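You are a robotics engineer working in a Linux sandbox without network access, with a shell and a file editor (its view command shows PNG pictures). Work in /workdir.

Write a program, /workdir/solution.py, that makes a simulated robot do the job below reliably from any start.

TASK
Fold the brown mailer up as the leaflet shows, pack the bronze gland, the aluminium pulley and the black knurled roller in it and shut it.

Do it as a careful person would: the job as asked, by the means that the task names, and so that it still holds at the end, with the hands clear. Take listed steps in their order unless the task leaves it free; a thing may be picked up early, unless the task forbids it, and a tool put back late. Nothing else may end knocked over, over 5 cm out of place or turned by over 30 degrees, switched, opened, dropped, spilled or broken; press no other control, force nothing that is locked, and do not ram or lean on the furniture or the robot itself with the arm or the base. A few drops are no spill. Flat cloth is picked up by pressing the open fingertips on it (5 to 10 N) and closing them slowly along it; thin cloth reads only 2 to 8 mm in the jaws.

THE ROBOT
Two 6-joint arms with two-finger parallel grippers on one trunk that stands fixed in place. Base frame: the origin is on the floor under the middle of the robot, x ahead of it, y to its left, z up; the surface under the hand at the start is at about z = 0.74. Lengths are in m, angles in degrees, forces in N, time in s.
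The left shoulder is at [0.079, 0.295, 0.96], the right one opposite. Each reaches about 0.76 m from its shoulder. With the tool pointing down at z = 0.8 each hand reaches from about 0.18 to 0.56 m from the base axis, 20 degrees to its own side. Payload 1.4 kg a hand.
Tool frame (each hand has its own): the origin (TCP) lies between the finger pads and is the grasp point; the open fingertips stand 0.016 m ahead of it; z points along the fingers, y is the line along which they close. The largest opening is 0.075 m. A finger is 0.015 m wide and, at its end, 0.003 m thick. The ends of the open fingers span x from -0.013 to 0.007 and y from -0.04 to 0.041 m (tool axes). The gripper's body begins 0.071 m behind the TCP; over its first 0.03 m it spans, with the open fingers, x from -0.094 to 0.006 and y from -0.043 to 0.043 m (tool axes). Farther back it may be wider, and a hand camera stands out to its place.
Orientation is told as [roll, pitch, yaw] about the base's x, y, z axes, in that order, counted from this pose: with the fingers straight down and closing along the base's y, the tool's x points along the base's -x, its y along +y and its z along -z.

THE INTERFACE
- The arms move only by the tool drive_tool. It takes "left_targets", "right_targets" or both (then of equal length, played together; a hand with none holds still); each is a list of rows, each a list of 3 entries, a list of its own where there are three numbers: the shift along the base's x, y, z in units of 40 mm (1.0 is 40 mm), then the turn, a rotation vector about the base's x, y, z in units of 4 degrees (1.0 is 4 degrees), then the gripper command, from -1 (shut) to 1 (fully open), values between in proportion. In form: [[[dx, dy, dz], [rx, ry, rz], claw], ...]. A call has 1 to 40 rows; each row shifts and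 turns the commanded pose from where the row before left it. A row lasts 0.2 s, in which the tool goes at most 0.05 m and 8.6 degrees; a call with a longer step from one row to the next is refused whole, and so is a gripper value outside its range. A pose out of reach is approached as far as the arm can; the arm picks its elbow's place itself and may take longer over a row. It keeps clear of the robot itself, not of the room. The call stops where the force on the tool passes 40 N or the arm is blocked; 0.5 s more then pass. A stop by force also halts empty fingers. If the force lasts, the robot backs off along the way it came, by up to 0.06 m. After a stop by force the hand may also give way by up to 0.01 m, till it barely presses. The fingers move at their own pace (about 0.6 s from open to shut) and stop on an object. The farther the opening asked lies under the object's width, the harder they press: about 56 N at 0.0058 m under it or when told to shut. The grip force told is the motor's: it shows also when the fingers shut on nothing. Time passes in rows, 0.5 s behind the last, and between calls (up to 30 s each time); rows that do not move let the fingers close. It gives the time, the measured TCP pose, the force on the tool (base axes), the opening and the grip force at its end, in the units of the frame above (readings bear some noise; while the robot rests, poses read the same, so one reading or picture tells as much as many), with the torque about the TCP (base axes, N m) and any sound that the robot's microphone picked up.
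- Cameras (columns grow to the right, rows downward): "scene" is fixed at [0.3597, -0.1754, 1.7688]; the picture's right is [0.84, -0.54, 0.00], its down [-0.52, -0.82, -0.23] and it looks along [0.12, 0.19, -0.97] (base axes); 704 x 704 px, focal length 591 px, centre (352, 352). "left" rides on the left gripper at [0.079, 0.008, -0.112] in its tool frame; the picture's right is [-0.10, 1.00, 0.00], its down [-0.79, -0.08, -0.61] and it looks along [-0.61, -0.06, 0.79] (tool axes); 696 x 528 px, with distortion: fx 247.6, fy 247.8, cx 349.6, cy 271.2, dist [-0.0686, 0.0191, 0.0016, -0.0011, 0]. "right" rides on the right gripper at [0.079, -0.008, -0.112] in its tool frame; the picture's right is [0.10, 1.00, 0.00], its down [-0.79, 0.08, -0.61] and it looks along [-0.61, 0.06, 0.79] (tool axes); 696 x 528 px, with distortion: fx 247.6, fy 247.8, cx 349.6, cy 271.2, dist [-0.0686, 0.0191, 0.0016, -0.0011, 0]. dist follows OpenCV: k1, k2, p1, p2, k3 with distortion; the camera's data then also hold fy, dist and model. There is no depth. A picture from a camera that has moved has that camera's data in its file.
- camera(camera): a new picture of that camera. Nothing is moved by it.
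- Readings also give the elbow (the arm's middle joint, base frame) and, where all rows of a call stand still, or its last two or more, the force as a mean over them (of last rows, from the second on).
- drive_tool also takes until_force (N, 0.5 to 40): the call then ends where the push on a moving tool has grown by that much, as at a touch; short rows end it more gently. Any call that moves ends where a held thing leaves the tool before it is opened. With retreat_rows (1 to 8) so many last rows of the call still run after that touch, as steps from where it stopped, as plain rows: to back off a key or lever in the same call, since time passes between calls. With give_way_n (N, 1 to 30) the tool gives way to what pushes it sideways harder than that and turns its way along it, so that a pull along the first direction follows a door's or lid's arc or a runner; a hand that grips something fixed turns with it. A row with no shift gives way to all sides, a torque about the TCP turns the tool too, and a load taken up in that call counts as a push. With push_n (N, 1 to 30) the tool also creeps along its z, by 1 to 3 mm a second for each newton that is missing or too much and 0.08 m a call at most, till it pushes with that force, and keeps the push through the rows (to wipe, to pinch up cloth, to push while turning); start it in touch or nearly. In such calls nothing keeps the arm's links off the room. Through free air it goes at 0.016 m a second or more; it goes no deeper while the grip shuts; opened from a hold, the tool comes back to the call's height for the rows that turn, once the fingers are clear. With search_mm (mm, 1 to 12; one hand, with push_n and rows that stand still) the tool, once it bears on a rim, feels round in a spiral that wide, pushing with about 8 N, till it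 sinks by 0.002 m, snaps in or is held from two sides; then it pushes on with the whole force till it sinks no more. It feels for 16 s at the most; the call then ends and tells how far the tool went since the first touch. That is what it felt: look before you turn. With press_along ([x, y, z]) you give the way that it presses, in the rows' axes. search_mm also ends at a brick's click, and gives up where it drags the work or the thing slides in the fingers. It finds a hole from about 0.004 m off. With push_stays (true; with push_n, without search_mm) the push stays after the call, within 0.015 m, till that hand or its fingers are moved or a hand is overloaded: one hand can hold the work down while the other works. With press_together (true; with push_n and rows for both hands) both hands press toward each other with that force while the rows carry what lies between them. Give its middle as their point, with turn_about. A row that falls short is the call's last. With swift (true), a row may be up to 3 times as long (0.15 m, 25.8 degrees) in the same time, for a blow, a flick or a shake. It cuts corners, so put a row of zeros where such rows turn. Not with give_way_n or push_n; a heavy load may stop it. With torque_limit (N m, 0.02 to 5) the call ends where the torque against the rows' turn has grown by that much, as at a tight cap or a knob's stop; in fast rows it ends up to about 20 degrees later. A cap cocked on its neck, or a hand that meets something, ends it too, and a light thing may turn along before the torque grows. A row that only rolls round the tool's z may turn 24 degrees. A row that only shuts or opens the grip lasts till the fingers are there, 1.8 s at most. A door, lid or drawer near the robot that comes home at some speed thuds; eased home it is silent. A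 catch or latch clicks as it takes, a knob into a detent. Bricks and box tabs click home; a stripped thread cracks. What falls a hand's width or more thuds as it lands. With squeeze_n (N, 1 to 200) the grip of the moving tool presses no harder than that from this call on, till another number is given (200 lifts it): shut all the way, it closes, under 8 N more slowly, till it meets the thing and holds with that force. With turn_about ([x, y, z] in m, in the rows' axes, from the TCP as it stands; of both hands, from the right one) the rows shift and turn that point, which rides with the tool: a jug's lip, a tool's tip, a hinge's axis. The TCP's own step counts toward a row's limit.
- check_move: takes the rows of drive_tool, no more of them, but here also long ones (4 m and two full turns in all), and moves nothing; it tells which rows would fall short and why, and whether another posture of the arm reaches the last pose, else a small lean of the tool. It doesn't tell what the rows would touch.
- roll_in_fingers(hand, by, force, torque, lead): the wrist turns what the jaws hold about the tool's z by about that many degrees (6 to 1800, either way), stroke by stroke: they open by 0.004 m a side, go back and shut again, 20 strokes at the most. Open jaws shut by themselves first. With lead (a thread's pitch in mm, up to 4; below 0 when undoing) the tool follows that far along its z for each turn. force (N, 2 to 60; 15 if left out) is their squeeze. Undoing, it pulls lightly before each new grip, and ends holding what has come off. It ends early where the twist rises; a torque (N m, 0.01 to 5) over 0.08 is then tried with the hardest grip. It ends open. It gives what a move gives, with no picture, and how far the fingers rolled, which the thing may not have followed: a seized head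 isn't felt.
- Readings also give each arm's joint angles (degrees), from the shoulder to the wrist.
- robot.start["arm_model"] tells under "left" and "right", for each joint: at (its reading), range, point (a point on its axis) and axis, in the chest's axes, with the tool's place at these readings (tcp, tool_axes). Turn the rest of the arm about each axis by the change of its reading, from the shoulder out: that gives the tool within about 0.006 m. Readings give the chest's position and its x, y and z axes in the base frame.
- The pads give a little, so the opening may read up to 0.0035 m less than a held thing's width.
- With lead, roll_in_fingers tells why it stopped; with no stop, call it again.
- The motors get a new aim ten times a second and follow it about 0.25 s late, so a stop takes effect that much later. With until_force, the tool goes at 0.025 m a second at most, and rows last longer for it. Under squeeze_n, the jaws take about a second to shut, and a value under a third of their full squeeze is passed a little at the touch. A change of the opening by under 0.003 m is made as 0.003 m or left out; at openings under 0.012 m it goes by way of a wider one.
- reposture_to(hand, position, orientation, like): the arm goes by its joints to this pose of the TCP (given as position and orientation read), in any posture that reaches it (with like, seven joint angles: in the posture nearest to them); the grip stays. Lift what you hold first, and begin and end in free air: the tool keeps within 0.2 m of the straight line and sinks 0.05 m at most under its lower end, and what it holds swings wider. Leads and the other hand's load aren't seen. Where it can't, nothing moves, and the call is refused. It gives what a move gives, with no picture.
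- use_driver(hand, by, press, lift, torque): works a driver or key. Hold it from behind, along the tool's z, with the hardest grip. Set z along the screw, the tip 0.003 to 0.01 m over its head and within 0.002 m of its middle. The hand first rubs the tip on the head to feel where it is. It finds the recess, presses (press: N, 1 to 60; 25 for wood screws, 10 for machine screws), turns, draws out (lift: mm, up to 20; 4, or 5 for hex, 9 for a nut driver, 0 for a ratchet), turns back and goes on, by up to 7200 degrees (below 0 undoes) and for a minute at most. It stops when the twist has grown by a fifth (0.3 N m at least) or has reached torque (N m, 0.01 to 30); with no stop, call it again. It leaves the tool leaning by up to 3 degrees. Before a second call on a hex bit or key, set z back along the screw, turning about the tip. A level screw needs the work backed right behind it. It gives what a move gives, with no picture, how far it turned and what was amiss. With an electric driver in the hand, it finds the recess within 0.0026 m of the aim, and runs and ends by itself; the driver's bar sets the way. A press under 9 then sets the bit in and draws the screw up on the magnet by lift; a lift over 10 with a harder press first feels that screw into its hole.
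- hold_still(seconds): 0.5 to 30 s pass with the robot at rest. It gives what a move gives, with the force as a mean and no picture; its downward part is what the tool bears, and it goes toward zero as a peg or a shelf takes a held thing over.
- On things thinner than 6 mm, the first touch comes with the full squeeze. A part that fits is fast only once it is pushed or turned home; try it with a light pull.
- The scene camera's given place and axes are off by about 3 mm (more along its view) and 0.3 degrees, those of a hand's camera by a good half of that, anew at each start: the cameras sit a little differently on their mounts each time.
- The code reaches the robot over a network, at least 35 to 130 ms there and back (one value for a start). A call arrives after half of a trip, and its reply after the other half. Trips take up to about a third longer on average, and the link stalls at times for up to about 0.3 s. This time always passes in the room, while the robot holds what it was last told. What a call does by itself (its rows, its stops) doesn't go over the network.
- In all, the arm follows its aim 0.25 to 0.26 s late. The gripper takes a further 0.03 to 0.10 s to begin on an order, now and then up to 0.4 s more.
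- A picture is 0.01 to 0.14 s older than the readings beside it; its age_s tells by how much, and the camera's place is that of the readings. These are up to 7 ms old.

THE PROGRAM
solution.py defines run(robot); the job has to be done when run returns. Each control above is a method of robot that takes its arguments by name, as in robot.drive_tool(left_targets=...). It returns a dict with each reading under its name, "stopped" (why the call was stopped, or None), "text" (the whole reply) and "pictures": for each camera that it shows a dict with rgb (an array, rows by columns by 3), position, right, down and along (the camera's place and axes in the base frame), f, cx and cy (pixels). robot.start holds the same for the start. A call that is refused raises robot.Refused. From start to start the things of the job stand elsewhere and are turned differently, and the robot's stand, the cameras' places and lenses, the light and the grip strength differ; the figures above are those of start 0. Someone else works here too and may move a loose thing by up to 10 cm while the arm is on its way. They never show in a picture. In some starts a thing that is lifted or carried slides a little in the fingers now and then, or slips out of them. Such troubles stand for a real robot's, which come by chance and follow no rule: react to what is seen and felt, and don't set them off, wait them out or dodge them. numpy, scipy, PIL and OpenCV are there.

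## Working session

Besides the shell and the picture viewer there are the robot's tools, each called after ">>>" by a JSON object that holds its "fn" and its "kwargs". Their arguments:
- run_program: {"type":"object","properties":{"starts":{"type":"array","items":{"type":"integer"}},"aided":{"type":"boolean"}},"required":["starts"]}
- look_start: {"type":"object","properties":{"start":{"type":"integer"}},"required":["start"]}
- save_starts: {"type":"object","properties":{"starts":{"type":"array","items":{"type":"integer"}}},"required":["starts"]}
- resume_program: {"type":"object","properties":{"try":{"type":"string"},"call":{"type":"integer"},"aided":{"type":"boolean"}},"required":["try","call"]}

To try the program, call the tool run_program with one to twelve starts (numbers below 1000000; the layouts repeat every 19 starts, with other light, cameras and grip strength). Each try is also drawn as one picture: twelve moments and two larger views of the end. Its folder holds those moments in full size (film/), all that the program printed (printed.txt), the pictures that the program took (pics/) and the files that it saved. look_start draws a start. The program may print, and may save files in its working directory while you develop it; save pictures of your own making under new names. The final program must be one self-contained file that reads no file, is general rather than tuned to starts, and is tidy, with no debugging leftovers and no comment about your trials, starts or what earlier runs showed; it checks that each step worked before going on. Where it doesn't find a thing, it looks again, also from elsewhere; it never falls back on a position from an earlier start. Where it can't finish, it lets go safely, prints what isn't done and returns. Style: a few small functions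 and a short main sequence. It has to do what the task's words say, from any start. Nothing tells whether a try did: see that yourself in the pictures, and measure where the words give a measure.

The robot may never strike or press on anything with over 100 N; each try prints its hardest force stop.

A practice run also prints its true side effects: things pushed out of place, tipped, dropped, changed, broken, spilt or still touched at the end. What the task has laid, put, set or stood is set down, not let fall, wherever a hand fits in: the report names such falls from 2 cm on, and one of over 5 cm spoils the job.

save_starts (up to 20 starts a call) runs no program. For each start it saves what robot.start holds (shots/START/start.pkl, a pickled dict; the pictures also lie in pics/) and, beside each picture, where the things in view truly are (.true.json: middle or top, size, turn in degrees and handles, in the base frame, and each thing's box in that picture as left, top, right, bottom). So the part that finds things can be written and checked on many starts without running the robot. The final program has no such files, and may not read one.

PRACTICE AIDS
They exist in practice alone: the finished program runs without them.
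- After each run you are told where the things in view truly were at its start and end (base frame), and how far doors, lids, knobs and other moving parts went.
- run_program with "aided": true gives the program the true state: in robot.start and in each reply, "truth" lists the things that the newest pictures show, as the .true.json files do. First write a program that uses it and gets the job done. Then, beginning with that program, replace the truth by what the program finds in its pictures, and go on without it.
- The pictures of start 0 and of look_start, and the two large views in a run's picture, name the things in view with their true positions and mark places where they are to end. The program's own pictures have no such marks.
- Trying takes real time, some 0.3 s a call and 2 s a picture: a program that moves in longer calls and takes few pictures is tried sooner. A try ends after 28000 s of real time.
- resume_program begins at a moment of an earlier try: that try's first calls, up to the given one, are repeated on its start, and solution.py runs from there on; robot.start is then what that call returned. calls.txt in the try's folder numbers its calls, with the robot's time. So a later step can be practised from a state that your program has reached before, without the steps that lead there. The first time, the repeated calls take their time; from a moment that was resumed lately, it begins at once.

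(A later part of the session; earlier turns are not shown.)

```bash
cd /workdir; ls; wc -l *.py
```

```text
__pycache__
c2.py
c3.py
cal.py
dev0.py
dev1.py
dry.py
e.py
fit0.py
geo.py
hand.py
mk.sh
mont.py
off.py
pics
rect.py
res.py
runs
shots
solution.py
start0
state.py
v
     6 c2.py
    10 c3.py
     2 cal.py
    58 dev0.py
   408 dev1.py
    50 dry.py
    10 e.py
    59 fit0.py
   110 geo.py
    96 hand.py
    16 mont.py
    21 off.py
    27 rect.py
     7 res.py
   589 solution.py
     1 state.py
  1470 total
```

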